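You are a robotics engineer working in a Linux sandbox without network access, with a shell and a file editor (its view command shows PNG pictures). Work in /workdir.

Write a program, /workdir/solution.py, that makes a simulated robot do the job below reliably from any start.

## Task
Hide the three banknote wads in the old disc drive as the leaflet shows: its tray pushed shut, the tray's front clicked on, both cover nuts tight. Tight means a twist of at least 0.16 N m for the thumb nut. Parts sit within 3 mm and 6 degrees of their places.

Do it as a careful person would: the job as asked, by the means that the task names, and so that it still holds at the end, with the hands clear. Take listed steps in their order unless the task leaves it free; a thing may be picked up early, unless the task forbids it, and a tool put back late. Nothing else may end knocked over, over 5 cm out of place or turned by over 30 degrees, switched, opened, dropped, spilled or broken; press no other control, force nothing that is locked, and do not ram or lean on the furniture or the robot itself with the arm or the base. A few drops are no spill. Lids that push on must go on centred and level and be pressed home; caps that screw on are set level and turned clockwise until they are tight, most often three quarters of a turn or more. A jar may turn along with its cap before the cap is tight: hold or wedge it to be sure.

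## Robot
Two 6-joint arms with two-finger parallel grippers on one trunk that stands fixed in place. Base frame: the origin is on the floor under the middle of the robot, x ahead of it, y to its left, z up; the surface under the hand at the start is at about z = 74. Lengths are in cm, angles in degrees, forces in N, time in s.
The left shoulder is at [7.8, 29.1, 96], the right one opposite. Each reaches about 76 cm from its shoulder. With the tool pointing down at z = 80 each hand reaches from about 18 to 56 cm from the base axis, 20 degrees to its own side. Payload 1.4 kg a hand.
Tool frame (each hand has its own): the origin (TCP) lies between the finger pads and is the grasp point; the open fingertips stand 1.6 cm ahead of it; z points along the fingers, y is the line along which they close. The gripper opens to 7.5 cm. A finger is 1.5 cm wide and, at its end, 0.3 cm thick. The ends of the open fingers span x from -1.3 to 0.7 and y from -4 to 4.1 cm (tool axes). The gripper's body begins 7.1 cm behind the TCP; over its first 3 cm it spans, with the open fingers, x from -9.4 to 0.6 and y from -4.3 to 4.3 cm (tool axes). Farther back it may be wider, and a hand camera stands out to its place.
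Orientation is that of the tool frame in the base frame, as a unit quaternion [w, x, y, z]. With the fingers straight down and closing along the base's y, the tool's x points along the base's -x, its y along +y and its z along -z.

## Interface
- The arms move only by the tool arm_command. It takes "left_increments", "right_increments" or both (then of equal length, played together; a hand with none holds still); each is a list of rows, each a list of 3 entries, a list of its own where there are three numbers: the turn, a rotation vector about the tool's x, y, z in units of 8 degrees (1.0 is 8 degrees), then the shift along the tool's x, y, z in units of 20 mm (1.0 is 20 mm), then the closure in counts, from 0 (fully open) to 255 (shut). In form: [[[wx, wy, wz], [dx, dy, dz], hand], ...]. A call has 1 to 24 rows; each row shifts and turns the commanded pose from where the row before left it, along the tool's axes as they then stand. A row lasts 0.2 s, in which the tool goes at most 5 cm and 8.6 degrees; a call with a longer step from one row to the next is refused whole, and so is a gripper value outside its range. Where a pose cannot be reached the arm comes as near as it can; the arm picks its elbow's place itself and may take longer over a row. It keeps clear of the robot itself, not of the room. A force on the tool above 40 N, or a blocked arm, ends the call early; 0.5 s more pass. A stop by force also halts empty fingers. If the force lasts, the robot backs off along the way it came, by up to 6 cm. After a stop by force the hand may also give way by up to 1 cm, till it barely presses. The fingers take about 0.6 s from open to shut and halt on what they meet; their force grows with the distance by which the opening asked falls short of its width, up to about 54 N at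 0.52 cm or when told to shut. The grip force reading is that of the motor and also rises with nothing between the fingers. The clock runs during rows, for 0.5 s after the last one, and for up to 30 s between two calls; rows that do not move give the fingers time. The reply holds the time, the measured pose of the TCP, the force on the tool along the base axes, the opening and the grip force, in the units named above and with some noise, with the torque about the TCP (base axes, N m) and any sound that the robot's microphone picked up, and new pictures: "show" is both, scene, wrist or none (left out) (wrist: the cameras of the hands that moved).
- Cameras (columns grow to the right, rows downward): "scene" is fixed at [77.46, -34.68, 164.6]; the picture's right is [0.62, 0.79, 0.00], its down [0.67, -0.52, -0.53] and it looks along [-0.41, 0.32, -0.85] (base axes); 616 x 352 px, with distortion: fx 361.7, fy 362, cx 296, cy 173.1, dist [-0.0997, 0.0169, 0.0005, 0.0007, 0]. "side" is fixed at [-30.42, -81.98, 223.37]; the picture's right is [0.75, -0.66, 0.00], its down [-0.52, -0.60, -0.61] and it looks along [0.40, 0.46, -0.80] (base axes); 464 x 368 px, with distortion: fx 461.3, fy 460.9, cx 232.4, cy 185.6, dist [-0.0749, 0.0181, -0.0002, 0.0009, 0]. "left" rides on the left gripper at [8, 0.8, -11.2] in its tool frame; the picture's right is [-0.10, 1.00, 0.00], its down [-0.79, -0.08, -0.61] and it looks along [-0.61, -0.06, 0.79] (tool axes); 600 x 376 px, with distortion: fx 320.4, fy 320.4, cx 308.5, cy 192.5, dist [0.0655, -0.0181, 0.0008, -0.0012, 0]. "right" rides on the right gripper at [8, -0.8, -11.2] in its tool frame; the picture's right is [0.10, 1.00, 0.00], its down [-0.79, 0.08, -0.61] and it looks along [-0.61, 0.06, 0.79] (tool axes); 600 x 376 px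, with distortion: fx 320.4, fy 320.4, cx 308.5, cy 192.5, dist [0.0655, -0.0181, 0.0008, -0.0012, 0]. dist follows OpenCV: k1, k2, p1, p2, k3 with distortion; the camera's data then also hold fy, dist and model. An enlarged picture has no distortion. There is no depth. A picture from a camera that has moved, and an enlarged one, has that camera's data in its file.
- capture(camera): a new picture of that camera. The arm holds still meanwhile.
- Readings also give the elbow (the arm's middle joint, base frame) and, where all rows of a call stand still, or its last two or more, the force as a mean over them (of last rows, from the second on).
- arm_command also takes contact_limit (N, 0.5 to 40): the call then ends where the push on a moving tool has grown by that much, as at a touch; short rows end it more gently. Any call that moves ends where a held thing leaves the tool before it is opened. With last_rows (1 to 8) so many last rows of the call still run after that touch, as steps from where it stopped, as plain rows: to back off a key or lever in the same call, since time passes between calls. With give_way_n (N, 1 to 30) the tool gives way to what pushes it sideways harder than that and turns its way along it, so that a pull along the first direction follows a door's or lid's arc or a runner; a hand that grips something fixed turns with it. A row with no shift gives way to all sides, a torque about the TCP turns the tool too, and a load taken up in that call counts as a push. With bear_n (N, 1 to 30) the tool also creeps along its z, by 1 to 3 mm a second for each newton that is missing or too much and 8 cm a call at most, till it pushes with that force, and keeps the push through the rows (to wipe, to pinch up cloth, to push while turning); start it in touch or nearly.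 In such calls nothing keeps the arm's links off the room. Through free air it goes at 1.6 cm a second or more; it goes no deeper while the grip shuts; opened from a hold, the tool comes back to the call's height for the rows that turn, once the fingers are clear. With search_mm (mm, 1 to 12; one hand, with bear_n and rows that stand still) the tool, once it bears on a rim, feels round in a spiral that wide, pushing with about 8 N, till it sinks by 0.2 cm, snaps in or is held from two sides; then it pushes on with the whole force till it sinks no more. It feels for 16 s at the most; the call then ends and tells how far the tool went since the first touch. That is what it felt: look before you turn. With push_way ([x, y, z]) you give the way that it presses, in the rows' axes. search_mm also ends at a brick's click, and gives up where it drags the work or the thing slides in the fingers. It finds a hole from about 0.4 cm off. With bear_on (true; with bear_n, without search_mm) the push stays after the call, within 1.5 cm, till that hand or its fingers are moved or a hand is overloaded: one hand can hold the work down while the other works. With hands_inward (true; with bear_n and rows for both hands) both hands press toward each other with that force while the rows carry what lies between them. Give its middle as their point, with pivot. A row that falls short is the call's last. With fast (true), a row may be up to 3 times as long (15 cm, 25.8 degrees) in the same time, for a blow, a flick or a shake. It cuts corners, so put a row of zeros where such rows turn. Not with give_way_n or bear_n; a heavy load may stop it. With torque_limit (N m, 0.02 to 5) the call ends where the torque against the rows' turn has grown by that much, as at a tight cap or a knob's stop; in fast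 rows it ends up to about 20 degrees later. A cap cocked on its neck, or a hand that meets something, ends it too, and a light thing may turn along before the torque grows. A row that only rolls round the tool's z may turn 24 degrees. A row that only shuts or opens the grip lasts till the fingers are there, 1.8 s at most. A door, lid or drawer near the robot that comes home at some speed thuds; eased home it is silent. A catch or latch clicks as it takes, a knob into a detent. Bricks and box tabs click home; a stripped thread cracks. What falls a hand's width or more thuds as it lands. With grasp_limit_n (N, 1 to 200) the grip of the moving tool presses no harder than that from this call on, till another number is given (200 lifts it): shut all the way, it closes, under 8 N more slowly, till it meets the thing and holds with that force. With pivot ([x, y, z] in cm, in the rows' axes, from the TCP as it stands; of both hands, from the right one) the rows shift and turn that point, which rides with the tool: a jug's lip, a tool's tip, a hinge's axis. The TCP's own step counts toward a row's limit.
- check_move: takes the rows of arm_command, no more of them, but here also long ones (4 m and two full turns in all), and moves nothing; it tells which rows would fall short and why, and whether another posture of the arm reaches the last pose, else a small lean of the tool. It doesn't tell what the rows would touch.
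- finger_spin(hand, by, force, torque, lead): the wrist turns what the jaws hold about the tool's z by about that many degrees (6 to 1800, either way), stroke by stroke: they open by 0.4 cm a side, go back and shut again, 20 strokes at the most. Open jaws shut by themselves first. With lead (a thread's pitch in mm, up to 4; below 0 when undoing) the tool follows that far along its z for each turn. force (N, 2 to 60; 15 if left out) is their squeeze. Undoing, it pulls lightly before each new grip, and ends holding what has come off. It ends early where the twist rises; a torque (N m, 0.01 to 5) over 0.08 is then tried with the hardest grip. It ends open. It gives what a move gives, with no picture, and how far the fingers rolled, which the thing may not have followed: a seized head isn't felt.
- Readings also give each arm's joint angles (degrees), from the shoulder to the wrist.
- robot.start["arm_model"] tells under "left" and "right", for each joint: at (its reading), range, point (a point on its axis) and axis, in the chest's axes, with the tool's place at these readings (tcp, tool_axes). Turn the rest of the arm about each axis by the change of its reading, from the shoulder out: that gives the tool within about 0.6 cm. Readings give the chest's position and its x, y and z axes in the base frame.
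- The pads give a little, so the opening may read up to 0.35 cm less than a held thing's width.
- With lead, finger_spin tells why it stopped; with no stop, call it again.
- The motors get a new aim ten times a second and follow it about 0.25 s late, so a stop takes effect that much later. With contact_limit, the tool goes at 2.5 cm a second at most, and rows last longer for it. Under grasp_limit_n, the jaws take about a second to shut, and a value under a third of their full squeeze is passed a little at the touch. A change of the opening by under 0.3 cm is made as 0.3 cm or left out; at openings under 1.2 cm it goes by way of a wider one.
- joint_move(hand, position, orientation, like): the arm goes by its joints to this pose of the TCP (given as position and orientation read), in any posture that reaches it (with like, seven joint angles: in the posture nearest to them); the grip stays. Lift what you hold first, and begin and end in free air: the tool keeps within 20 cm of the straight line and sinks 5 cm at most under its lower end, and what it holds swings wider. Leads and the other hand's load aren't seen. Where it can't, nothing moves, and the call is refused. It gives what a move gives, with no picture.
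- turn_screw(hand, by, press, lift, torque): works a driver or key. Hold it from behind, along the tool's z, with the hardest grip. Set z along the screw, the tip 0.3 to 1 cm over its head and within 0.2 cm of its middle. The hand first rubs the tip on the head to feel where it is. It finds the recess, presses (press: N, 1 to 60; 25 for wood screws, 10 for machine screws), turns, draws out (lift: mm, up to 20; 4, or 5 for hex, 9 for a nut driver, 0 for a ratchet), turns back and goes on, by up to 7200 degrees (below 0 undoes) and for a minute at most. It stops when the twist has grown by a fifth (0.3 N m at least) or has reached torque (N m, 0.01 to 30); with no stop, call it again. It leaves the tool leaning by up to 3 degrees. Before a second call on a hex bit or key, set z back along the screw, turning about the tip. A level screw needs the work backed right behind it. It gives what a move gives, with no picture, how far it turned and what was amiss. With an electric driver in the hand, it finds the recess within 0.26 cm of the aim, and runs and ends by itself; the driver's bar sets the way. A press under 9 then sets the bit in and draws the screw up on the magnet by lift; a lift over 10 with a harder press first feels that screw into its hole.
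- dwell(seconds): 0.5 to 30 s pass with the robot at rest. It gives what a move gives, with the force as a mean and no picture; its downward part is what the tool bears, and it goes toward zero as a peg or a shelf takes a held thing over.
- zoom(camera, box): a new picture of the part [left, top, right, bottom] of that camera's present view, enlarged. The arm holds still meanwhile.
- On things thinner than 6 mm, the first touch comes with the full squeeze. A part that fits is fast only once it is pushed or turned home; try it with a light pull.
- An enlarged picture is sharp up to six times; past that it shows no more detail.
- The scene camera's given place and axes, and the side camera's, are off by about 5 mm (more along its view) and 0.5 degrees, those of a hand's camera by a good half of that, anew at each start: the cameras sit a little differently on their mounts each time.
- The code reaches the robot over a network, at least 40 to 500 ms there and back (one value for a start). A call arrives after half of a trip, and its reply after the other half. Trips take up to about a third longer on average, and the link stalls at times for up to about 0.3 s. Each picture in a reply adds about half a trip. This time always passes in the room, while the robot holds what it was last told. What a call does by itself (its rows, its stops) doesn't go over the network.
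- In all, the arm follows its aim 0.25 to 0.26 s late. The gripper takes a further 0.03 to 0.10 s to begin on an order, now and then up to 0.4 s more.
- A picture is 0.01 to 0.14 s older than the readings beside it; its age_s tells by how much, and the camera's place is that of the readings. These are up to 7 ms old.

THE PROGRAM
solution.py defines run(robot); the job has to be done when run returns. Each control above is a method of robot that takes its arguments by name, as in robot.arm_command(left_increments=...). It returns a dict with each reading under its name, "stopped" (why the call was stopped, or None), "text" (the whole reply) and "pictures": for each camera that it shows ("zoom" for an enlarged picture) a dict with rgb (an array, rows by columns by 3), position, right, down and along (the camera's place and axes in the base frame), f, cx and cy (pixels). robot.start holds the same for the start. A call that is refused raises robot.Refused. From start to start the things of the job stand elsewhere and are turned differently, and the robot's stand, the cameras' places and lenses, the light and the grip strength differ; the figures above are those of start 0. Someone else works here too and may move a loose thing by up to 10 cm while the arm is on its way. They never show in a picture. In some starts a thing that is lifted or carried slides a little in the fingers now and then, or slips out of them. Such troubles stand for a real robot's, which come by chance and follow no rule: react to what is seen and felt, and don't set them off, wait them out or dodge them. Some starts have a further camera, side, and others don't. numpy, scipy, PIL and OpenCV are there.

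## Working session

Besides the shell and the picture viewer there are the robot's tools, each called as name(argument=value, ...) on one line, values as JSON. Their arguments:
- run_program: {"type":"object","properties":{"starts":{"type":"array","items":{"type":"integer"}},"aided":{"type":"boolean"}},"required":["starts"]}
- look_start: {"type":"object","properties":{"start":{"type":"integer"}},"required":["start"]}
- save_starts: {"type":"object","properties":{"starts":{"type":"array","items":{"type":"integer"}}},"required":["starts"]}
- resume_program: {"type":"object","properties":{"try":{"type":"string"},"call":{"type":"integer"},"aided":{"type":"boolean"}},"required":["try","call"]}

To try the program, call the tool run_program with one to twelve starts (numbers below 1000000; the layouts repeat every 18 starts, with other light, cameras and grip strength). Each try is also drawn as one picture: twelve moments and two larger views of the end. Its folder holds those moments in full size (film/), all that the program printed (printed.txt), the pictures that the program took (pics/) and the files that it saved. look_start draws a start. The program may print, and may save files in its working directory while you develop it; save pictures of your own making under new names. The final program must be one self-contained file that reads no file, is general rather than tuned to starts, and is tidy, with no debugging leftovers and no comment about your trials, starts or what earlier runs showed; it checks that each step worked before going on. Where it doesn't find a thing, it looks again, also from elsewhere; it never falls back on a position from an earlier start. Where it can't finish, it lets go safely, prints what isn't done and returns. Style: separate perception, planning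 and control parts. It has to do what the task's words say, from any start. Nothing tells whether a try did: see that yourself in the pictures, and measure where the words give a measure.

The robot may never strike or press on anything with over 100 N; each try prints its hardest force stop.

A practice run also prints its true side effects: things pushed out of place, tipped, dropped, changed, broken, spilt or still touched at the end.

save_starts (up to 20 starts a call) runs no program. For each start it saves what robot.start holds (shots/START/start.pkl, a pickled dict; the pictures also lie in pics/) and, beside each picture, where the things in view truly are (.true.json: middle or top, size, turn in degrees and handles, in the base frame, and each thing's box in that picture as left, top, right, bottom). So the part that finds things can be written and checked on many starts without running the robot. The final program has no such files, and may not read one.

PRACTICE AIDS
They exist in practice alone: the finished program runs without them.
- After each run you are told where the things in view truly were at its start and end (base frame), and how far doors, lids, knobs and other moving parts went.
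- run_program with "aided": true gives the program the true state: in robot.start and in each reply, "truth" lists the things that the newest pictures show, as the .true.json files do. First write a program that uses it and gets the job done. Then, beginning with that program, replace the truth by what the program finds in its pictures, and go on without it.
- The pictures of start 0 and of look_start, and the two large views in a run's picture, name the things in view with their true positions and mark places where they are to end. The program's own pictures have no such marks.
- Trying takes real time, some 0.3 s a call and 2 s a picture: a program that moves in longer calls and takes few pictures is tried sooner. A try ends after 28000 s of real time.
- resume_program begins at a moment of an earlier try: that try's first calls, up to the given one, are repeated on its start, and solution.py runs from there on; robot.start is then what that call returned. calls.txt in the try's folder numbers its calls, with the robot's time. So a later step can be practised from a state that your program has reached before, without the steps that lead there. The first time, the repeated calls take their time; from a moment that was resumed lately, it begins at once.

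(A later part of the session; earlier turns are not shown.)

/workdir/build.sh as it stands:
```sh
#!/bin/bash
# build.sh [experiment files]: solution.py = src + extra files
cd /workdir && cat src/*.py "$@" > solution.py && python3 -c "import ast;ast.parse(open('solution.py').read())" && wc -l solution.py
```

```bash
cd /workdir && cat src/f_find.py; cat src/a_base.py
```

```text
class Part:
    """A loose part: what it looks like, how it is held and put in, and what is known of where it is.

    holds: frames in the part, each at the fingertips' lowest point with y along their closing, and the width there.
    approach: the offsets from the goal by which it is brought in. rests: the ways it can lie on a level surface.
    """

    def __init__(self, name, shape, goal, holds, squeeze, approach, rests=(np.eye(4),), symmetry=180):
        self.name, self.shape, self.goal, self.rests, self.symmetry = name, shape, goal, rests, symmetry
        self.holds, self.squeeze, self.approach = holds, squeeze, np.array(approach, float)
        self.radius = np.linalg.norm(shape.points[:, :2], axis=1).max()
        self.pose, self.doubt, self.grasp, self.tone = None, None, None, None
        self.seen, self.missed, self.inspected = False, False, False

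    @property
    def holder(self):
        return self.grasp and self.grasp.arm

    def rest_at(self, place):
        """The way of lying that comes nearest to this pose."""
        return max(self.rests, key=lambda rest: rest[2, :3] @ place[2, :3])

    def trade(self, other):
        """Swaps what is known of this part and of one that looks like it."""
        for name in ("pose", "doubt", "tone"):
            mine = getattr(self, name)
            setattr(self, name, getattr(other, name))
            setattr(other, name, mine)

    def body(self, slack=None):
        return Body(self.shape, self.pose, None if slack is None else self.doubt + slack, self.holder is not None)

    def lying_spread(self, place, shift, lift, tilt, yaw):
        """The covariance, along the part's axes, of a part that lies on a level surface."""
        A = adjoint(pose(R=place[:3, :3].T))
        return A @ spread((shift, shift, lift), (tilt, tilt, yaw if self.symmetry else 0.1)) @ A.T

    def held_spread(self, slide):
        """The covariance, along the part's axes, of a part that may have slid so far between the pads."""
        A = adjoint(inverse(self.pose) @ pose(PAD_MIDDLE))
        return A @ spread(np.array([1, 0.3, 1]) * slide, np.array([3, 12, 3]) * slide) @ A.T

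    def goals(self, yaw=0.0):
        """The poses that count as its goal: any turn of a round part, else the one nearest to this yaw."""
        if not self.symmetry:
            return [self.goal @ flat_pose(0, 0, 0, angle) for angle in range(0, 360, 30)]
        flip = self.shape is CARD and abs(wrap(yaw - yaw_of(self.goal))) > 90
        return [self.goal @ flat_pose(0, 0, 0, 180 * flip)]


class Scene:
    """The board, the drive with its tray, the loose parts and the stands that some of them lay on."""

    def __init__(self, parts):
        self.parts, self.tray_out, self.stands = parts, TRAY_TRAVEL, []

    def fixed(self):
        tray = pose((0, -self.tray_out, 0))
        return [Body(BOARD), Body(DRIVE), Body(TRAY, tray), Body(TRAY_BED, tray)]

    def lying(self, but=None):
        return [part for part in self.parts if part is not but and part.pose is not None and part.holder is None]

    def solids(self, but=None):
        return self.fixed() + [part.body() for part in self.lying(but)]

    def near(self, points, margin, but):
        """The solids that come within margin of the box round these points."""
        low, high = points.min(0) - margin, points.max(0) + margin
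        outlines = ((body, body.corners()[:, :len(low)]) for body in self.solids(but) + self.stands)
        return [body for body, outline in outlines if (outline.min(0) < high).all() and (outline.max(0) > low).all()]

    def clearance(self, points, but=None):
        """Least distance, up to 2 cm, from these points to the table, anything on it, the leaflet or the wall."""
        x, y, z = points.T
        room = min(z.min() + BOARD_THICKNESS, (BOARD_X[1] + 2.5 + 0.5 * z - x).min(), BOARD_Y[1] + 9 - y.max())
        return min(2.0, room, *(body.shape.distance(apply(inverse(body.pose), points)).min()
                                for body in self.near(points, 2, but)))

    def surface(self, places, but=None):
        """Height of what lies uppermost at each of these places (x, y)."""
        heights, eye = np.full(len(places), -BOARD_THICKNESS), np.r_[np.mean(places, axis=0), 2000]
        rays = unit(np.c_[places, np.zeros(len(places))] - eye)
        for body in self.near(places, 0.5, but):
            back = inverse(body.pose)
            depth = body.shape.cast(apply(back, eye), rays @ back[:3, :3].T)[0]
            heights = np.maximum(heights, eye[2] + depth * rays[:, 2])
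        return heights


def locate_board(picture, scene):
    """The world's pose in the robot's base frame, from the fixed camera, and how well it matches."""
    camera, height = camera_pose(picture), TABLE_TOP + BOARD_THICKNESS
    view = View(picture, inverse(pose((47, 0, height))) @ camera)
    A = adjoint(inverse(view.carrier))
    doubt = A @ spread((25, 25, 0.1), (0.05, 0.05, 15)) @ A.T + spread(0.6, 0.5)
    match = register(view, scene.solids(), doubt, 24, steps(15, 3), heights=(0,), tries=5)
    world, eye = camera @ inverse(view.carrier), camera[:3, 3]
    middle = eye + (world[:3, 3] - eye) * (height - eye[2]) / (world[2, 3] - eye[2])
    return flat_pose(*middle, yaw_of(world)), match


def tone(view, body, others):
    """A body's colour, as logarithms of red and blue over green less those of the board, or None if unseen."""
    pixels = view.pixels(apply(view.to_camera(body), body.shape.corners))
    pixels = grid(*np.linspace(pixels.min(0), pixels.max(0), 36).T)
    rays = unit(np.c_[(pixels - view.centre) / view.focal, np.ones(len(pixels))])
    own = view.shows(pixels) & (view.cast([body], rays)[0] < view.cast(others, rays)[0])
    places = grid(np.arange(*BOARD_X, 1.3)[1:-1], np.arange(*BOARD_Y, 1.3)[1:-1], [0])
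    board, bare = view.colours(Body(BOARD), places, [*others, body])
    if own.sum() < 30 or bare.sum() < 20:
        return None
    colour = np.log((np.median(view.sample(pixels[None])[0][own], axis=0) + 1) / (np.median(board[bare], axis=0) + 1))
    return colour[[0, 2]] - colour[1]


def yellowness(colour):
    return colour[0] + 0.4 * colour[1]


def looks_like(part, colour):
    """Tells the black front from a shadow on the blue board, and a wad from one of the other colour."""
    if colour is None:
        return False
    if part.shape is FRONT:
        return colour[0] - colour[1] > 0.2
    if part.shape in (THICK_WAD, SLIM_WAD):
        return colour[1] < -0.25 and (part.tone is None or abs(yellowness(colour) - yellowness(part.tone)) < 0.12)
    return True


def sort_wads(first, second, slim):
    """Makes the yellowest of the three wads the slim one, and the thick one nearer to the tray the first."""
    yellowest = max((first, second, slim), key=lambda wad: yellowness(wad.tone))
    if yellowest is not slim:
        yellowest.trade(slim)
        for wad in (yellowest, slim):
            wad.pose = flat_pose(*wad.pose[:2, 3], 0, yaw_of(wad.pose)) @ wad.rests[0]
            wad.doubt = wad.doubt + wad.lying_spread(wad.pose, 0.2, 0.1, 0.2, 1)
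    if first.pose[1, 3] > second.pose[1, 3]:
        first.trade(second)


def numerals_side(view, body):
    """Above zero if a wad's dark numerals lie on its -x side, as in the leaflet."""
    (near, near_seen), (far, far_seen) = (
        view.colours(body, grid(side * np.arange(1.3, 2.3, 0.1), steps(1.9, 0.1), body.shape.high[-1:, 2]), [body])
        for side in SIDES)
    seen = near_seen & far_seen
    return np.log(far[seen, 0].mean() / near[seen, 0].mean()) if seen.sum() > 100 else 0.0


def candidates(view, part, scene, centre, reach, highest):
    """Likely places of a part within reach of centre, from a coarse scan of the view."""
    found, tile = [], 14.0
    for middle in centre + grid(*(steps(max(0.0, r - tile / 2), tile) for r in np.broadcast_to(reach, 2))):
        local = apply(inverse(view.camera), np.c_[middle + grid(steps(5, 2.5), steps(5, 2.5)), np.zeros(25)])
        shown = (local[:, 2] > 3) & view.shows(view.pixels(local))
        if shown.sum() < 2:
            continue
        seen_at, distance = apply(view.camera, local[shown]).mean(0), np.linalg.norm(local[shown], axis=1).mean()
        small = view.reduced(int(np.ceil(min(part.radius, 6) * view.focal[0] / distance / 45)))
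        step = 2.5 * distance / small.focal[0]
        places = middle + grid(steps(tile / 2, step), steps(tile / 2, step))
        places = np.c_[places, scene.surface(places, part)]
        places = places[places[:, 2] < highest]
        yaws = np.arange(0, min(180, part.symmetry + 1), 9 if part.radius < 6 else 6)
        for yaw, rest in itertools.product(yaws, part.rests[:2]) if len(places) else ():
            body = Body(part.shape, flat_pose(*seen_at, yaw) @ rest)
            edges = body.edges(small, [body, Body(GROUND)]).thinned(50)
            scores = small.scan([edges], (places - seen_at) @ view.camera[:3, :3])
            found += [(scores[k], flat_pose(*places[k], yaw), rest) for k in peaks(scores, places, 2, part.radius)]
    if not found:
        return []
    apart = np.array([np.r_[place[:2, 3], part.radius / 2 * np.cos(np.radians(2 * yaw_of(place) + (0, 90)))]
                      for _, place, _ in found])
    return [found[k][1:] for k in peaks([score for score, *_ in found], apart, 6, 0.5 * part.radius)]


def fit_part(view, part, scene, place, tilt=0.2):
    """Fits a part that lies near this pose, with the camera held fixed."""
    on_stand = part.rests[0][2, 3] > -part.shape.corners[:, 2].min()
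    body = Body(part.shape, place, part.lying_spread(place, 1.0, 0.03 + 0.2 * on_stand + tilt / 12, tilt, 8))
    track(view, [body], spread(1e-3, 1e-3), (7, 5, 3, 2, 1.5), scene.solids(part))
    return body


def fit_any_way_up(view, part, scene, place):
    """The best fit of a part at this place in each of the ways it can lie."""
    asides = (-0.5, 0, 0.5) if len(part.rests) > 1 else (0,)
    return [max((fit_part(view, part, scene, place @ flat_pose(aside, 0, 0, yaw) @ rest) for aside in asides),
                key=lambda body: body.evidence) for rest in part.rests for yaw in (0, 180)]


def fit_lengthwise(view, part, scene, place):
    """The best fit of a long part that may lie some way off this pose along its length."""
    return max((fit_part(view, part, scene, place @ pose((0, along, 0))) for along in steps(7, 1)),
               key=lambda body: body.evidence)


def is_seen_through(view, body, solids):
    """Whether the view shows edges that the body would hide if it were truly there."""
    hidden, found = 0.0, 0.0
    for solid in solids:
        edges = solid.edges(view, solids)
        local = apply(view.to_camera(solid), edges.points)
        behind = view.cast([body], unit(local))[0] < np.linalg.norm(local, axis=1) - 0.02
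        hidden += edges.in_picture(view)[2][behind].sum()
        found += edges.search(view, 1.5)[2][behind].sum()
    return found > 0.55 * hidden + 2


def search(view, part, scene, centre, reach, highest=0.1):
    """The best fit of a part within reach of centre, on a surface no higher than highest, or None."""
    def plausible(body):
        if view.share_shown(body) < (0.45 if part.radius > 7 else 0.8):
            return False
        solids = scene.solids(part)
        return (looks_like(part, tone(view, body, solids)) and not is_seen_through(view, body, solids)
                and scene.clearance(apply(body.pose, np.vstack([part.shape.points, inside])), part) > -0.45)

    inside, fits = (part.shape.corners + part.shape.corners.mean(0) * 9) / 10, []
    for place, rest in candidates(view, part, scene, centre, reach, highest):
        level = fit_part(view, part, scene, place @ rest)
        leaning = fit_part(view, part, scene, place @ rest, tilt=12) if highest > 1 else level
        fits.append((leaning if leaning.match > level.match + 0.06 else level, place[2, 3]))
    for body, floor in sorted(fits, key=lambda fit: -fit[0].evidence):
        if body.match < 0.4 or not plausible(body):
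            continue
        if part.shape is FRONT:
            body = fit_lengthwise(view, part, scene, body.pose)
        if part.symmetry > 180:
            place = flat_pose(*body.pose[:2, 3], floor, yaw_of(body.pose))
            body = max([body, *fit_any_way_up(view, part, scene, place)], key=lambda fit: fit.evidence)
        if part.shape in (THICK_WAD, SLIM_WAD) and numerals_side(view, body) < 0:
            body = fit_part(view, part, scene, body.pose @ flat_pose(0, 0, 0, 180))
        if body.match > 0.6:
            return body
    return None


class Eye:
    """A hand's camera. Each look tells where the hand and the parts in view truly are."""

    BOARD_SLACK = spread((0.1, 0.1, 0.02), (0.05, 0.05, 0.4))

    def __init__(self, arm, other, scene, picture):
        self.arm, self.other, self.scene = arm, other, scene
        self.mount = find_mount(picture, inverse(arm.read_pose) @ camera_pose(picture), arm.opening)[0]
        self.view, self.match = None, 0.0

    def look(self, picture):
        """Takes in a picture. Returns False if it shows the scene otherwise than expected."""
        arm = self.arm
        expected, doubt = arm.filter.expect(arm.joints, arm.lean)
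        self.view = view = View(picture, expected, self.mount)
        view.hide_gripper(arm.opening)
        view.hide_other_hand(self.other.tool, self.other.opening)
        fixed = self.scene.fixed()
        fixed[0].spread = self.BOARD_SLACK
        parts = {part: part.body(part.held_spread(0.03) if part.holder else part.lying_spread(part.pose, 0.05, 0.02, 0.1, 0.4))
                 for part in self.scene.parts if part.pose is not None and part.holder in (None, arm) and not part.missed}
        for part, body in parts.items():
            if body.held:
                self._find_in_hand(part, body, fixed)
        bodies = fixed + [body for body in parts.values() if view.share_shown(body) > 0]
        self.match = self._place_camera(bodies, doubt)
        if self.match >= 0.4:
            arm.filter.learn(view.carrier, view.doubt)
        else:
            view.carrier = expected
        for part, body in parts.items():
            if self.match >= 0.4 or body.held:
                self._note(part, body)
        return self.match >= 0.4 or sum(body.seen for body in bodies if not body.held) < 50

    def _find_in_hand(self, part, body, fixed):
        """Looks further afield for a held part that is not where it was."""
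        def fit(place, slide):
            trial = Body(part.shape, place, part.doubt + part.held_spread(slide), held=True)
            track(self.view, [trial], spread(1e-3, 1e-3), (7, 5, 3, 2, 1.5), fixed)
            return trial

        best = fit(part.pose, 0.15)
        body.match, body.seen = best.match, best.seen
        if best.match < 0.65:
            about = pose(PAD_MIDDLE)
            slides = [about @ pose((x, 0, z), turn(y=angle)) @ inverse(about)
                      for x, z, angle in grid((-0.5, 0, 0.5), (0, 0.5), (-12, 0, 12))]
            other = max((fit(slide @ part.pose, 0.4) for slide in slides), key=lambda trial: trial.match)
            best = other if other.match > best.match + 0.12 else best
        if best.match > 0.4 and np.abs(best.corners() - body.corners()).max() > 0.12:
            body.pose, body.spread = best.pose, part.doubt + part.held_spread(0.3)

    def _place_camera(self, bodies, doubt):
        view, resting = self.view, [body for body in bodies if not body.held]
        sigma = np.sqrt(np.diag(doubt))
        reach = 2.5 * (sigma[:3].max() + np.radians(sigma[3:].max()) * max(0.0, view.carrier[2, 3]))
        expected, places = view.carrier, [body.pose for body in bodies]
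        if reach < 0.6:
            track(view, bodies, doubt)
            if overall_match(resting) > 0.55:
                return overall_match(resting)
            view.carrier = expected
            for body, place in zip(bodies, places):
                body.pose = place
        wide = reach > 2.5
        register(view, bodies, doubt, np.clip(reach, 1.2, 7), steps(2.5 * sigma[3:].max() - 2, 3) if wide else (0,),
                 heights=(-2, 0, 2) if wide else (-0.5, 0.5), coarse=2 if wide else 1, tries=5 if wide else 3)
        return overall_match(resting)

    def _note(self, part, body):
        part.seen = body.match > 0.45 and body.seen > 1.5 * part.radius
        if part.seen:
            part.pose, part.doubt = body.pose, body.doubt


def find(views, part, scene, centre, reach, highest=0.1, wary=True):
    """Searches these views for a part and notes its best fit. Returns whether there is one.

    Any dark gap looks a little like the black front, so a wary search asks for more evidence of it.
    """
    fits = [(search(view, part, scene, np.array(centre, float), reach, highest), view) for view in views]
    fits = [(body, view) for body, view in fits if body is not None and body.evidence > 20 * (wary and part.shape is FRONT)]
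    if fits:
        body, view = max(fits, key=lambda fit: fit[0].evidence)
        part.pose, part.doubt = body.pose, body.doubt + part.lying_spread(body.pose, 0.25, 0.05, 0.2, 1.5)
        part.seen, part.missed, part.inspected = True, False, False
        part.tone = tone(view, body, scene.solids(part)) if part.tone is None else part.tone
    return bool(fits)


def find_in_air(view, part, scene, place):
    """Where a view shows a part that the other hand holds out at about this place."""
    fits = [Body(part.shape, moved(place, np.r_[aside, 0, 0, 0, 0, 0]), spread(0.35, 2)) for aside in (-0.4, 0, 0.4)]
    for body in fits:
        track(view, [body], spread(1e-3, 1e-3), (10, 7, 5, 3, 2), scene.solids(), [view.carrier, place])
    best = max(fits, key=lambda body: body.evidence)
    return best.pose if best.match > 0.5 else place


def find_tray(view, scene):
    """How far the tray stands out of the drive, and how well it matches there."""
    board, drive, tray, bed = scene.fixed()
    shifts = np.outer(scene.tray_out - np.arange(0, TRAY_TRAVEL + 0.1, 0.1), (0, 1, 0))
    scores = view.scan([body.edges(view, [board, drive, tray, bed]) for body in (tray, bed)], shifts @ view.camera[:3, :3])
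    tray.pose = bed.pose = shifted(tray.pose, shifts[scores.argmax()])
    tray.spread = bed.spread = spread((0.03, 0.5, 0.03), 0.1)
    match = track(view, [tray, bed], spread(1e-3, 1e-3), others=[board, drive])
    return -np.average([tray.pose[1, 3], bed.pose[1, 3]], weights=[1 / tray.doubt[1, 1], 1 / bed.doubt[1, 1]]), match
"""Hides three banknote wads in an old disc drive and closes it up, step by step as the leaflet shows.

Parts of this file: geometry, models, perception, planning, control, the job.
Lengths are in cm and angles in degrees. The world frame has its origin on the parts board under the middle of
the drive; y runs from the tray to the studs and z points up.
"""
import itertools

import cv2
import numpy as np
from scipy.spatial.transform import Rotation


# ======================================================================================================================
# Geometry
# ======================================================================================================================

UP = np.array([0.0, 0.0, 1.0])
DOWN = np.diag([-1.0, 1.0, -1.0])
SIDES = (-1, 1)
CORNERS = list(itertools.product(SIDES, SIDES))


def turn(x=0.0, y=0.0, z=0.0):
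    return cv2.Rodrigues(np.radians([x, y, z]).astype(float))[0]


def turn_vector(R):
    return np.degrees(Rotation.from_matrix(R).as_rotvec())


def pose(p=(0, 0, 0), R=None):
    T = np.eye(4)
    T[:3, 3] = p
    if R is not None:
        T[:3, :3] = R
    return T


def flat_pose(x, y, z, yaw=0.0):
    return pose((x, y, z), turn(z=yaw))


def inverse(T):
    return pose(-T[:3, :3].T @ T[:3, 3], T[:3, :3].T)


def apply(T, points):
    return np.asarray(points, float) @ T[:3, :3].T + T[:3, 3]


def moved(T, twist):
    """T after a small shift and turn along its own axes."""
    return T @ pose(twist[:3], turn(*twist[3:]))


def twist_between(A, B):
    D = inverse(A) @ B
    return np.r_[D[:3, 3], turn_vector(D[:3, :3])]


def shifted(T, by):
    return pose(by) @ T


def raised(T, by):
    return shifted(T, UP * by)


def offset_between(A, B):
    """Shift and turn from A to B along the world's axes."""
    return np.r_[B[:3, 3] - A[:3, 3], turn_vector(B[:3, :3] @ A[:3, :3].T)]


def line(A, B, stride=1.5):
    """Poses on the straight way from A to B, without A."""
    twist = twist_between(A, B)
    count = int(max(np.linalg.norm(twist[:3]), np.linalg.norm(twist[3:]) / 3) / stride) + 1
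    return [moved(A, twist * (k + 1) / count) for k in range(count)]


def unit(v):
    return v / np.maximum(np.linalg.norm(v, axis=-1, keepdims=True), 1e-9)


def wrap(angle, period=360.0):
    return (angle + period / 2) % period - period / 2


def yaw_of(T):
    """Heading of a thing, taken from its y axis."""
    return np.degrees(np.arctan2(-T[0, 1], T[1, 1]))


def tilt_of(T):
    return np.degrees(np.arccos(np.clip(T[2, 2], -1, 1)))


def spread(shift, angle):
    """Covariance of a twist with these standard deviations."""
    return np.diag(np.r_[np.broadcast_to(shift, 3), np.broadcast_to(angle, 3)] ** 2.0)


def adjoint(T):
    """Maps a twist along the axes of T to the same motion along the axes of T's parent."""
    A = np.zeros((6, 6))
    A[:3, :3] = A[3:, 3:] = T[:3, :3]
    A[:3, 3:] = np.radians(np.cross(T[:3, 3], T[:3, :3].T).T)
    return A


def grid(*axes):
    return np.stack(np.meshgrid(*axes, indexing="ij"), -1).reshape(-1, len(axes))


def spiral(number, pitch):
    """The level offset for a try with this number; the tries fill a growing disc evenly."""
    return turn(z=137.5 * number) @ (pitch * np.sqrt(number), 0, 0)


def steps(reach, step):
    count = int(np.ceil(reach / step))
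    return np.arange(-count, count + 1) * step
```

```bash
cd /workdir && cat exp/debug.py mk.sh show.py; grep -n "STEP 5\|step 5" runs/030_start49/log.txt | head; awk 'NR>=1' runs/030_start49/log.txt | grep -n "^ *22[0-9] " | head -3
```

```text
import pickle as _pickle, traceback as _tb, base64 as _b64, time as _time
np.set_printoptions(suppress=True, precision=2, linewidth=200)
LOG, _D = [], {'depth': 0, 'rec': None, 'job': None, 'base': 0, 'check': {}}
class _Recorder:
    def __init__(self, robot): self._r = robot; self.start = robot.start; self.Refused = robot.Refused; self.calls = []
    def __getattr__(self, name):
        def call(**kw):
            r = getattr(self._r, name)(**kw); self.calls.append((name, kw, r))
            if r.get('stopped'): _say('STOPPED', r['stopped'])
            if r.get('heard'): _say('SOUND', r.get('heard')); _print(_n(), r.get('heard'))
            if 'out of reach' in r['text']: _say('SHORT', [l for l in r['text'].split('\n') if 'out of reach' in l])
            return r
        return call
def _n(): return _D['base'] + len(_D['rec'].calls)
_LOGF = open('log.txt', 'w'); _print = print
def print(*a):
    _print(*a, file=_LOGF); _LOGF.flush()
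    if not str(a[0]).startswith('====='): _print(_n(), *[str(x)[-700:] for x in a])
def _say(*a): _print('%4d' % _n(), '  ' * _D['depth'], *a, file=_LOGF)
def _fmt(x):
    if isinstance(x, Part): return x.name
    if isinstance(x, Arm): return x.name
    if isinstance(x, Grasp): return f'<{x.arm.name} p{x.pitch} h{yaw_of(x.tool):.0f} w{x.width}>'
    if isinstance(x, np.ndarray) and x.shape == (4, 4): return f'[{x[0,3]:.2f} {x[1,3]:.2f} {x[2,3]:.2f} y{yaw_of(x):.1f} t{tilt_of(x):.1f}]'
    if isinstance(x, (float, np.floating)): return f'{x:.2f}'
    if isinstance(x, (tuple, list)): return '(' + ' '.join(map(_fmt, x[:6 if len(x) < 9 else 1])) + ')'
    if isinstance(x, np.ndarray) and x.size > 12: return '..'
    if isinstance(x, np.ndarray): return str(x).replace('\n', '')
    if isinstance(x, (View, Scene)): return type(x).__name__
    return str(x)
def _trace(cls, name, before=True, extra=None):
    f = getattr(cls, name, None) if cls else globals().get(name)
    if f is None: return
    def g(*a, **k):
        args = ' '.join(_fmt(x) for x in (a[1:] if cls else a)); n0 = _n()
        if before: _say(name, args)
        _D['depth'] += 1
        try: r = f(*a, **k)
        finally: _D['depth'] -= 1
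        if not before or r is not None: _say(name, '' if before else args, '->', _fmt(r), f'({_n() - n0})', extra(*a) if extra else '')
        return r
    if cls: setattr(cls, name, g)
    else: globals()[name] = g
for _name in [k for k, v in vars(Job).items() if callable(v) and not isinstance(v, staticmethod) and k not in ('__init__', 'steps', 'look', 'load', 'travel', 'park', 'spot', 'persist', 'view_round')]: _trace(Job, _name)
_off = lambda arm, T, *a: offset_between(arm.tool, T)
for _name in ('settle', 'lower', 'push'): _trace(Arm, _name, False, _off)
_trace(Arm, 'is_tied', False); _trace(Arm, 'wring', False, lambda arm, p, *a: 'twist %.2f' % arm.twist_about(p)); _trace(Arm, 'turn_against', False, lambda arm, *a: 'twist %.2f' % arm.twist_about(apply(arm.tool, PAD_MIDDLE)))
_trace(Arm, 'shut', False, lambda arm, *a: (arm.opening, arm.reply[arm.name + '_grip_force']))
_trace(Planner, 'transfer', False); _trace(Planner, 'turn_over', False); _trace(Planner, 'place_aside', False); _trace(Planner, 'stroke', False); _trace(None, 'find', False, lambda v, p, *a: (_fmt(p.pose), p.tone)); _trace(None, 'find_tray', False); _trace(None, 'find_in_air', False)
_look = Eye.look
_note = Eye._note
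def _note2(self, part, body):
    _note(self, part, body)
    if body.seen: _D['notes'].append((self.scene.parts.index(part), body.pose, body.held, body.match, body.seen))
Eye._note = _note2
def _look2(self, picture):
    _D['notes'] = []; before = self.arm.tool; ok = _look(self, picture); v = self.view
    txt = ' '.join(f"{self.scene.parts[i].name.split()[-1]}{'*' * h}:{m:.2f}/{s:.0f}" + (_fmt(v.carrier @ T if h else T) if h or self.scene.parts[i] is _D.get('part') else '') for i, T, h, m, s in _D['notes'])
    _say('look', self.arm.name, f'{self.match:.2f}' + '' if ok else 'FAILED %.2f' % self.match, offset_between(before, v.carrier), txt)
    LOG.append(dict(n=_n(), k=len(_D['rec'].calls) - 1, arm=self.arm.name, carrier=v.carrier, mount=self.mount, opening=self.arm.opening, notes=_D['notes'], tray=self.scene.tray_out, ok=ok, joints=self.arm.joints, aim=self.arm.aim))
    return ok
Eye.look = _look2
_pick = Job.pick
def _pick2(self, part, *a): _D['part'] = part; return _pick(self, part, *a)
Job.pick = _pick2
_send = Arm.send
def _send2(self, aims, *a, **k):
    r = _send(self, aims, *a, **k); _D.setdefault('path', []).append((_n(), self.name, self.tool, self.joints, self.aim, self.opening)); return r
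Arm.send = _send2
def _state(job):
    return dict(n=_n(), start=_D['start'], world=job.world, parked=[a.name for a in job.parked], tray=job.scene.tray_out, stands=[b.pose for b in job.scene.stands],
                arms=[dict(f=(a.filter.state, a.filter.doubt, a.filter.last), mount=job.eyes[a].mount, v={k: v for k, v in vars(a).items() if k not in ('robot', 'kinematics', 'filter', 'reply')}) for a in job.arms],
                parts=[{k: getattr(p, k) for k in ('pose', 'doubt', 'tone', 'seen', 'missed', 'inspected')} for p in job.scene.parts])
_init, _steps = Job.__init__, Job.steps
def _init2(self, robot):
    S = globals().get('RESUME')
    if S is None:
        _D['start'] = {k: v for k, v in dict(robot.start).items() if k not in ('pictures', 'text', 'truth')}
        return _init(self, robot)
    S = _pickle.loads(_b64.b64decode(S)); _D['base'] = S['n']; robot.start = _D['start'] = S['start']; _D['skip'] = S['step']
    self.scene = Scene(make_parts()); self.world = S['world']; self.scene.tray_out = S['tray']; self.robot = robot
    self.arms = [Arm(robot, n, self.world) for n in ('left', 'right')]; self.eyes = {}
    for a, s in zip(self.arms, S['arms']):
        a.filter.state, a.filter.doubt, a.filter.last = s['f']; vars(a).update(s['v'])
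        e = self.eyes[a] = Eye.__new__(Eye); e.other = self.arms[a is self.arms[0]]; e.arm, e.scene, e.mount, e.view, e.match = a, self.scene, s['mount'], None, 0.0
    for p, s in zip(self.scene.parts, S['parts']): vars(p).update(s)
    self.scene.stands = [Body(sh, T) for sh, T in zip((CARD, SLIM_WAD), S['stands'])]
    self.planner = Planner(self.arms, self.scene); self.parked = {a for a in self.arms if a.name in S['parked']}
def _steps2(self):
    def wrapped(k, name, f):
        def g():
            _D['check'].setdefault(k, dict(_state(self), step=k)); print('=====', k, name, 'call', _n(), 'cpu %.0f' % _time.process_time()); f()
        return name, g
    return [wrapped(k, *s) for k, s in enumerate(_steps(self)) if _D.get('skip', 0) <= k <= globals().get('LAST', 99) and k not in globals().get('SKIP', ())]
Job.__init__, Job.steps = _init2, _steps2
_inner_run = run
def run(robot):
    rec = _D['rec'] = _Recorder(robot)
    try: _inner_run(rec)
    except Exception: print(_tb.format_exc())
    print('end', _n(), 'cpu %.0f' % _time.process_time())
    _pickle.dump(dict(start=dict(robot.start), calls=rec.calls, log=LOG, check=_D['check'], path=_D.get('path'), base=_D['base']), open('rec.pkl', 'wb'))
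#!/bin/bash
# mk.sh [-r run_dir step] ['python text'] : debug build, optionally resuming at a step of an earlier run
cd /workdir; : > v/extra.py
if [ "$1" = -r ]; then python3 - $2 $3 <<'PY'
import pickle,sys,base64
S=pickle.load(open(f'runs/{sys.argv[1]}/rec.pkl','rb'))['check'][int(sys.argv[2])]
open('v/extra.py','w').write('\nRESUME = %r\n'%base64.b64encode(pickle.dumps(S)));print('resume at call',S['n'])
PY
shift 3; fi
echo "$1" >> v/extra.py
./build.sh $EXP v/extra.py exp/debug.py
# show.py run [call numbers of looks...] : overlay sheet v/a.png
from dev import *
import argparse
ap=argparse.ArgumentParser();ap.add_argument('run');ap.add_argument('n',nargs='*',type=int);ap.add_argument('-s',type=float,default=1);ap.add_argument('-c',type=int,default=3);ap.add_argument('-b',nargs=4,type=int);ap.add_argument('-p',action='store_true')
A=ap.parse_args()
R=pickle.load(open(f'runs/{A.run}/rec.pkl','rb'));ims=[];names=[];P=make_parts()
for L in R['log']:
    if L['n'] not in A.n: continue
    pic=(R['calls'][L['k']][2] if L['k']>=0 else R['start'])['pictures'][L['arm']]
    v=View(pic,L['carrier'],L['mount']);v.hide_gripper(L['opening']);S=Scene([]);S.tray_out=L['tray']
    im=overlay(v,[] if A.p else S.fixed()+[Body(P[i].shape,T,held=h) for i,T,h,m,s in L['notes']],s=A.s,mask=not A.p)
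    if A.b: b=(np.array(A.b)*A.s).astype(int);im=im[b[1]:b[3],b[0]:b[2]]
    ims.append(im);names.append(L['n'])
sheet(ims,min(A.c,len(ims)),names=names)
114: 222    push [-0.28 -10.90 3.74 y-0.0 t165.0] (0 1 0) 12 -> -0.01 (31) [-0.04 -0.01 -0.41 -0.07  0.71 -0.04]
115: 227    look right 0.75 [-0.07 -0.02 -0.06  0.01  0.14  0.03] card:0.37/6[0.09 -0.57 1.46 y-0.1 t0.2]
116: 227    find_tray View Scene -> (-0.00 0.73) (0) 
```

```bash
cd /workdir && sed -n 116,260p runs/030_start49/log.txt | cut -c1-220
```

```text
 227    find_tray View Scene -> (-0.00 0.73) (0) 
===== 5 slim wad into the tray call 227 cpu 71
 227  seat slim wad
 227    fetch slim wad
 227      transfer slim wad -> (<right p25 h-0 w5.08> [0.00 -3.12 3.05 y-0.0 t0.0] True) (0) 
 227      pick slim wad <right p25 h-0 w5.08>
 229        look right 0.69 [-0.2   0.04 -0.2   0.13  0.49 -0.06] wad:0.02/4 wad:0.93/101[-11.02 -33.05 0.66 y-0.2 t0.1] nut:0.71/7
 231        look right 0.63 [-0.05  0.05 -0.02  0.08  0.07  0.11] wad:0.00/1 card:0.03/11 wad:0.89/105[-10.99 -33.05 0.65 y-0.2 t0.1]
 232        settle [-11.46 -33.05 4.23 y-0.2 t155.0] 0.15 -> None (0) [-0.03 -0.01 -0.18 -0.09  0.15 -0.04]
 234        look right 0.70 [-0.07 -0.02 -0.03 -0.02  0.18  0.04] wad:0.00/1 card:0.06/11 wad:0.87/103[-10.98 -33.03 0.64 y-0.2 t0.1]
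 235        settle [-11.45 -33.03 2.42 y-0.2 t154.9] 0.09 2.00 -> None (1) [-0.04 -0.08  0.09 -0.15 -0.13 -0.24]
 236        shut 15 -> None (1) (5.04, 11.2)
 238        look right 0.49 [ 0.03  0.01  0.02  0.04 -0.05 -0.  ] wad:0.00/1 card:0.00/11 wad*:0.83/74[-10.94 -33.00 3.17 y-0.3 t0.4]
 238      pick  -> True (11) 
 238    fetch  -> [0.00 -3.12 3.05 y-0.0 t0.0] (11) 
 238    insert slim wad [0.00 -3.12 3.05 y-0.0 t0.0] 0.17
 238      line_up slim wad [0.00 -3.12 3.05 y-0.0 t0.0] [[0.  0.  2. ] [0.  0.  0.6]]
 240        look right 0.74 [ 0.01 -0.08  0.02  0.05  0.01  0.05] card:0.72/29 wad*:0.58/74[0.18 -3.22 6.35 y0.0 t1.8] cover:0.60/11
 242        settle [-0.27 -3.13 6.69 y-0.2 t156.8] 0.15 4.12 3 -> None (2) [ 0.02 -0.05 -0.12 -0.02  0.55 -0.08]
 243        look right 0.75 [-0.02  0.01  0.01  0.05 -0.01  0.04] card:0.71/37 wad*:0.76/75[0.00 -3.11 5.13 y0.1 t0.8] cover:0.58/9
 245        settle [-0.29 -3.12 5.35 y-0.3 t155.5] 0.15 4.12 3 -> None (2) [ 0.   -0.03 -0.1  -0.09 -0.45 -0.14]
 246        look right 0.63 [ 0.05 -0.12  0.   -0.07 -0.02 -0.05] card:0.58/24 wad*:0.80/75[-0.03 -3.24 3.61 y-0.0 t0.6]
 250        settle [-0.30 -3.12 5.36 y-0.3 t155.6] 0.06 4.12 -> None (4) [ 0.02 -0.05  0.05  0.16 -0.26 -0.11]
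 251        look right 0.64 [-0.03  0.   -0.06  0.05  0.05 -0.01] card:0.62/27 wad*:0.61/75[-0.50 -3.12 3.64 y-0.0 t4.8]
 260        settle [0.16 -3.11 5.17 y-0.0 t160.9] 0.06 4.12 -> None (9) [ 0.04 -0.03  0.02 -0.46  0.72 -0.06]
 261        look right 0.67 [-0.01 -0.1   0.05 -0.    0.02 -0.04] card:0.62/28 wad*:0.57/77[-0.04 -3.21 3.69 y-0.4 t2.6] cover:0.67/6
Starting over: the hand does not get where it should be
 273  regroup 
 275    look right 0.55 [ 0.11 -0.96 -0.23 -0.96  0.48 -1.32] card:0.65/34 wad*:0.50/77[-0.42 -3.92 8.28 y-0.5 t0.5] cover:0.61/15
===== 5 slim wad into the tray call 275 cpu 74
 275  seat slim wad
 275    fetch slim wad
 275    fetch  -> [0.00 -3.12 3.05 y-0.0 t0.0] (0) 
 275    insert slim wad [0.00 -3.12 3.05 y-0.0 t0.0] 0.17
 275      line_up slim wad [0.00 -3.12 3.05 y-0.0 t0.0] [[0.  0.  2. ] [0.  0.  0.6]]
 277        look right 0.48 [ 0.06 -0.3   0.07 -0.04  0.08 -0.39] card:0.64/35 wad*:0.55/79[0.19 -3.39 6.10 y-0.2 t0.6] cover:0.50/13
 280        settle [-0.08 -3.12 6.76 y-0.1 t162.8] 0.15 4.12 3 -> None (3) [ 0.19  0.13 -0.1   0.07 -0.06 -0.11]
 281        look right 0.56 [-0.09 -0.12 -0.08  0.16  0.33 -0.16] card:0.69/43 wad*:0.76/79[-0.26 -3.30 5.29 y-0.0 t0.2] cover:0.47/13
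 284        settle [-0.09 -3.12 5.36 y-0.1 t162.9] 0.15 4.12 3 -> None (3) [ 0.11  0.08 -0.4   0.09 -0.23  0.02]
 285        look right 0.61 [-0.07 -0.02 -0.02  0.18  0.04 -0.01] card:0.70/32 wad*:0.73/79[-0.26 -3.33 3.41 y-0.1 t0.3] cover:0.40/7
 295        settle [-0.09 -3.12 5.36 y-0.1 t163.2] 0.06 4.12 -> None (10) [-0.    0.04 -0.05 -0.24  0.32  0.03]
 296        look right 0.65 [-0.03 -0.04 -0.05  0.07  0.02 -0.  ] card:0.77/36 wad*:0.57/75[-0.31 -3.23 3.79 y-0.1 t6.0] cover:0.56/7
 306        settle [0.24 -3.13 5.15 y-0.1 t168.9] 0.06 4.12 -> None (10) [ 0.39  0.06 -0.03 -2.13  3.86 -0.26]
 307        look right 0.46 [ 0.13 -0.46 -0.01 -0.36  0.06 -0.54] card:0.66/30 wad*:0.76/77[-0.22 -3.64 3.52 y-0.7 t2.7] cover:0.40/7
Starting over: the hand does not get where it should be
 319  regroup 
 321    look right 0.74 [ 0.04 -0.06 -0.03  0.17  0.03 -0.31] card:0.76/38 wad*:0.59/75[-1.65 -4.02 8.96 y-0.4 t5.2] cover:0.84/19
===== 5 slim wad into the tray call 321 cpu 77
 321  seat slim wad
 321    fetch slim wad
 321    fetch  -> [0.00 -3.12 3.05 y-0.0 t0.0] (0) 
 321    insert slim wad [0.00 -3.12 3.05 y-0.0 t0.0] 0.17
 321      line_up slim wad [0.00 -3.12 3.05 y-0.0 t0.0] [[0.  0.  2. ] [0.  0.  0.6]]
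 323        look right 0.71 [-0.06 -0.12 -0.06 -0.02  0.18 -0.22] card:0.73/31 wad*:0.70/77[-3.37 -5.11 3.77 y0.1 t8.8] cover:0.55/10
Starting over: the hand does not get where it should be
 336  regroup 
 338    look right 0.77 [ 0.02 -0.08  0.04  0.06 -0.05 -0.15] card:0.69/42 wad*:0.51/77[-2.70 -4.91 9.09 y-0.0 t3.8] cover:0.83/17
===== 5 slim wad into the tray call 338 cpu 78
 338  seat slim wad
 338    fetch slim wad
 338    fetch  -> [0.00 -3.12 3.05 y-0.0 t0.0] (0) 
 338    insert slim wad [0.00 -3.12 3.05 y-0.0 t0.0] 0.17
 338      line_up slim wad [0.00 -3.12 3.05 y-0.0 t0.0] [[0.  0.  2. ] [0.  0.  0.6]]
 340        look right 0.71 [-0.06 -0.19 -0.19 -0.13  0.3  -0.26] card:0.72/31 wad*:0.45/77[-1.52 -4.21 3.23 y-0.3 t3.6] cover:0.62/7
Starting over: the hand does not get where it should be
 352  regroup 
 354    look right 0.75 [ 0.14 -0.21  0.04 -0.03 -0.12 -0.46] card:0.71/42 wad*:0.61/77[-2.80 -4.60 7.99 y0.2 t4.3] cover:0.83/17
===== 5 slim wad into the tray call 354 cpu 79
 354  seat slim wad
 354    fetch slim wad
 354    fetch  -> [0.00 -3.12 3.05 y-0.0 t0.0] (0) 
 354    insert slim wad [0.00 -3.12 3.05 y-0.0 t0.0] 0.17
 354      line_up slim wad [0.00 -3.12 3.05 y-0.0 t0.0] [[0.  0.  2. ] [0.  0.  0.6]]
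 356        look right 0.70 [ 0.01 -0.09  0.01  0.09  0.04 -0.13] card:0.72/33 wad*:0.69/78[-0.99 -3.89 3.96 y-0.1 t1.9] cover:0.59/8
Starting over: the hand does not get where it should be
 368  regroup 
 370    look right 0.78 [ 0.1  -0.25 -0.01 -0.19 -0.02 -0.38] card:0.70/43 wad*:0.56/76[-2.59 -4.84 9.42 y-0.1 t3.0] cover:0.84/17
===== 5 slim wad into the tray call 370 cpu 80
 370  seat slim wad
 370    fetch slim wad
 370    fetch  -> [0.00 -3.12 3.05 y-0.0 t0.0] (0) 
 370    insert slim wad [0.00 -3.12 3.05 y-0.0 t0.0] 0.17
 370      line_up slim wad [0.00 -3.12 3.05 y-0.0 t0.0] [[0.  0.  2. ] [0.  0.  0.6]]
 372        look right 0.69 [-0.04 -0.16 -0.05  0.    0.27 -0.14] card:0.71/41 wad*:0.75/75[-0.90 -3.91 5.03 y-0.8 t2.9] cover:0.63/10
Starting over: the hand does not get where it should be
 374  regroup 
 376    look right 0.74 [ 0.03 -0.02 -0.07 -0.05 -0.04 -0.11] card:0.74/38 wad*:0.59/73[-3.92 -5.88 7.89 y-0.4 t5.8] cover:0.83/16
===== 5 slim wad into the tray call 376 cpu 80
 376  seat slim wad
 376    fetch slim wad
 376    fetch  -> [0.00 -3.12 3.05 y-0.0 t0.0] (0) 
 376    insert slim wad [0.00 -3.12 3.05 y-0.0 t0.0] 0.17
 376      line_up slim wad [0.00 -3.12 3.05 y-0.0 t0.0] [[0.  0.  2. ] [0.  0.  0.6]]
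 378        look right 0.71 [ 0.05 -0.33 -0.04 -0.18  0.18 -0.52] card:0.68/33 wad*:0.69/73[-1.60 -4.56 4.59 y-0.7 t1.7] cover:0.58/9
 380          STOPPED stopped in row 8 (right hand): the force on the tool passed its limit at 45 N (the readings are from after the stop); the commanded pose is now the measured one
Starting over: stopped in row 8 (right hand): the force on the tool passed its limit at 45 N (the readings are from after the stop); the commanded pose is now the measured one
 380  regroup 
 382    look right 0.74 [ 0.08 -0.14 -0.   -0.08 -0.06 -0.21] card:0.74/39 wad*:0.73/73[-3.05 -5.24 7.81 y0.0 t4.0] cover:0.79/15
===== 5 slim wad into the tray call 382 cpu 81
 382  seat slim wad
 382    fetch slim wad
 382    fetch  -> [0.00 -3.12 3.05 y-0.0 t0.0] (0) 
 382    insert slim wad [0.00 -3.12 3.05 y-0.0 t0.0] 0.17
 382      line_up slim wad [0.00 -3.12 3.05 y-0.0 t0.0] [[0.  0.  2. ] [0.  0.  0.6]]
 384        look right 0.75 [-0.2   0.1   0.01  0.01  0.18  0.32] card:0.74/40 wad*:0.69/73[-2.00 -3.61 4.25 y0.6 t1.6] cover:0.65/12
 390        settle [0.24 -3.13 6.33 y0.5 t165.8] 0.15 4.12 3 -> None (6) [-0.01  0.03  0.13 -1.55  2.64 -0.41]
 391        look right 0.69 [ 0.11 -0.2   0.04 -0.   -0.06 -0.23] card:0.69/31 wad*:0.80/73[0.09 -3.50 4.39 y-0.2 t2.4] cover:0.63/8
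 392        settle [0.24 -3.13 4.92 y0.5 t165.7] 0.15 4.12 3 -> None (1) [-0.06 -0.12 -0.06 -1.37  2.4   0.18]
 393        look right 0.61 [ 0.05 -0.33 -0.12 -0.19  0.22 -0.38] card:0.65/30 wad*:0.76/73[0.13 -3.22 3.56 y-0.5 t2.5] cover:0.72/7
 403        settle [0.24 -3.13 4.92 y0.6 t165.7] 0.06 4.12 -> None (10) [ 0.08 -0.06  0.06 -1.44  1.87 -0.05]
 404        look right FAILED 0.10 [0. 0. 0. 0. 0. 0.] wad*:0.81/73[0.24 -3.74 3.93 y-1.2 t2.1]
Starting over: the drive is not seen where it should be
 404  regroup 
 406    look right 0.80 [-0.   -0.02 -0.04  0.1   0.09 -0.21] card:0.76/32 wad*:0.53/75[-1.06 -4.61 9.11 y-0.9 t3.9] cover:0.77/27
===== 5 slim wad into the tray call 406 cpu 82
 406  seat slim wad
 406    fetch slim wad
 406    fetch  -> [0.00 -3.12 3.05 y-0.0 t0.0] (0) 
 406    insert slim wad [0.00 -3.12 3.05 y-0.0 t0.0] 0.17
 406      line_up slim wad [0.00 -3.12 3.05 y-0.0 t0.0] [[0.  0.  2. ] [0.  0.  0.6]]
 408        look right 0.75 [-0.    0.36  0.09  0.3  -0.3   0.45] card:0.74/39 wad*:0.76/73[-0.16 -3.38 4.91 y-0.6 t3.8] cover:0.60/9
 412        settle [0.25 -3.13 6.31 y0.6 t165.6] 0.15 4.12 3 -> None (4) [ 0.12  0.09  0.24 -1.18  2.09 -0.18]
 413        look right 0.71 [ 0.05 -0.45 -0.12 -0.37  0.31 -0.55] card:0.69/31 wad*:0.77/73[-0.19 -3.81 4.07 y-0.5 t1.5] cover:0.68/7
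 416        settle [0.24 -3.13 4.91 y0.6 t165.8] 0.15 4.12 3 -> None (3) [ 0.18  0.2   0.11 -0.8   1.69  0.15]
 417        look right 0.66 [ 0.   -0.29 -0.06 -0.2   0.22 -0.27] card:0.69/28 wad*:0.72/73[-0.03 -3.59 3.56 y-0.4 t1.9] cover:0.28/9
 427        settle [0.23 -3.13 4.91 y0.6 t166.0] 0.06 4.12 -> None (10) [ 0.15 -0.1   0.08 -1.43  1.94 -0.06]
 428        look right 0.68 [-0.05  0.05 -0.04  0.21  0.14 -0.06] card:0.63/33 wad*:0.75/73[-0.10 -3.11 3.58 y-0.1 t2.5] cover:0.61/9
Starting over: the hand does not get where it should be
Stopped: it went wrong again and again. Not done: slim wad into the tray; tray front clicked on; cover on; first nut tight; second nut tight
 440  clear_hands 
 440    place_aside slim wad -> [5.00 -17.00 0.00 y-0.0 t0.0] (0) 
 440    set_down slim wad [5.00 -17.00 0.00 y-0.0 t0.0]
 442      look right FAILED 0.37 [0. 0. 0. 0. 0. 0.] wad*:0.74/73[4.71 -17.57 0.44 y0.0 t1.7]
Starting over: the drive is not seen where it should be
 442  regroup 
 444    look right 0.67 [ 0.32 -0.67 -0.06 -0.54 -0.46 -1.09] wad*:0.50/73[3.27 -18.70 8.74 y-1.0 t2.8]
 444  clear_hands 
 444    place_aside slim wad -> [5.00 -17.00 0.00 y-0.0 t0.0] (0) 
 444    set_down slim wad [5.00 -17.00 0.00 y-0.0 t0.0]
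 446      look right 0.48 [ 0.11 -0.32 -0.11 -0.08 -0.04 -0.54] wad*:0.80/71[5.59 -17.59 1.38 y-0.9 t1.1]
 449      settle [4.93 -17.01 2.00 y1.0 t166.4] 0.15 4.12 3 -> None (3) [ 0.16 -0.06 -0.2   0.59 -1.07 -0.31]
 471      lower [4.93 -17.01 1.05 y1.0 t166.4] 0 0.50 -> 0.49 (22) [ 0.09 -0.14 -0.49  0.36 -0.67 -0.24]
 471      release slim wad
 475      look right 0.66 [ 0.02 -0.16 -0.02 -0.14  0.04 -0.23] wad:0.84/106[4.83 -16.67 0.01 y1.3 t0.6]
end 477 cpu 89
```

```bash
cd /workdir && OMP_NUM_THREADS=1 python3 show.py 030_start49 243 246 251 261 296 238 -c 3 -s 1
```

```text
(no output)
```

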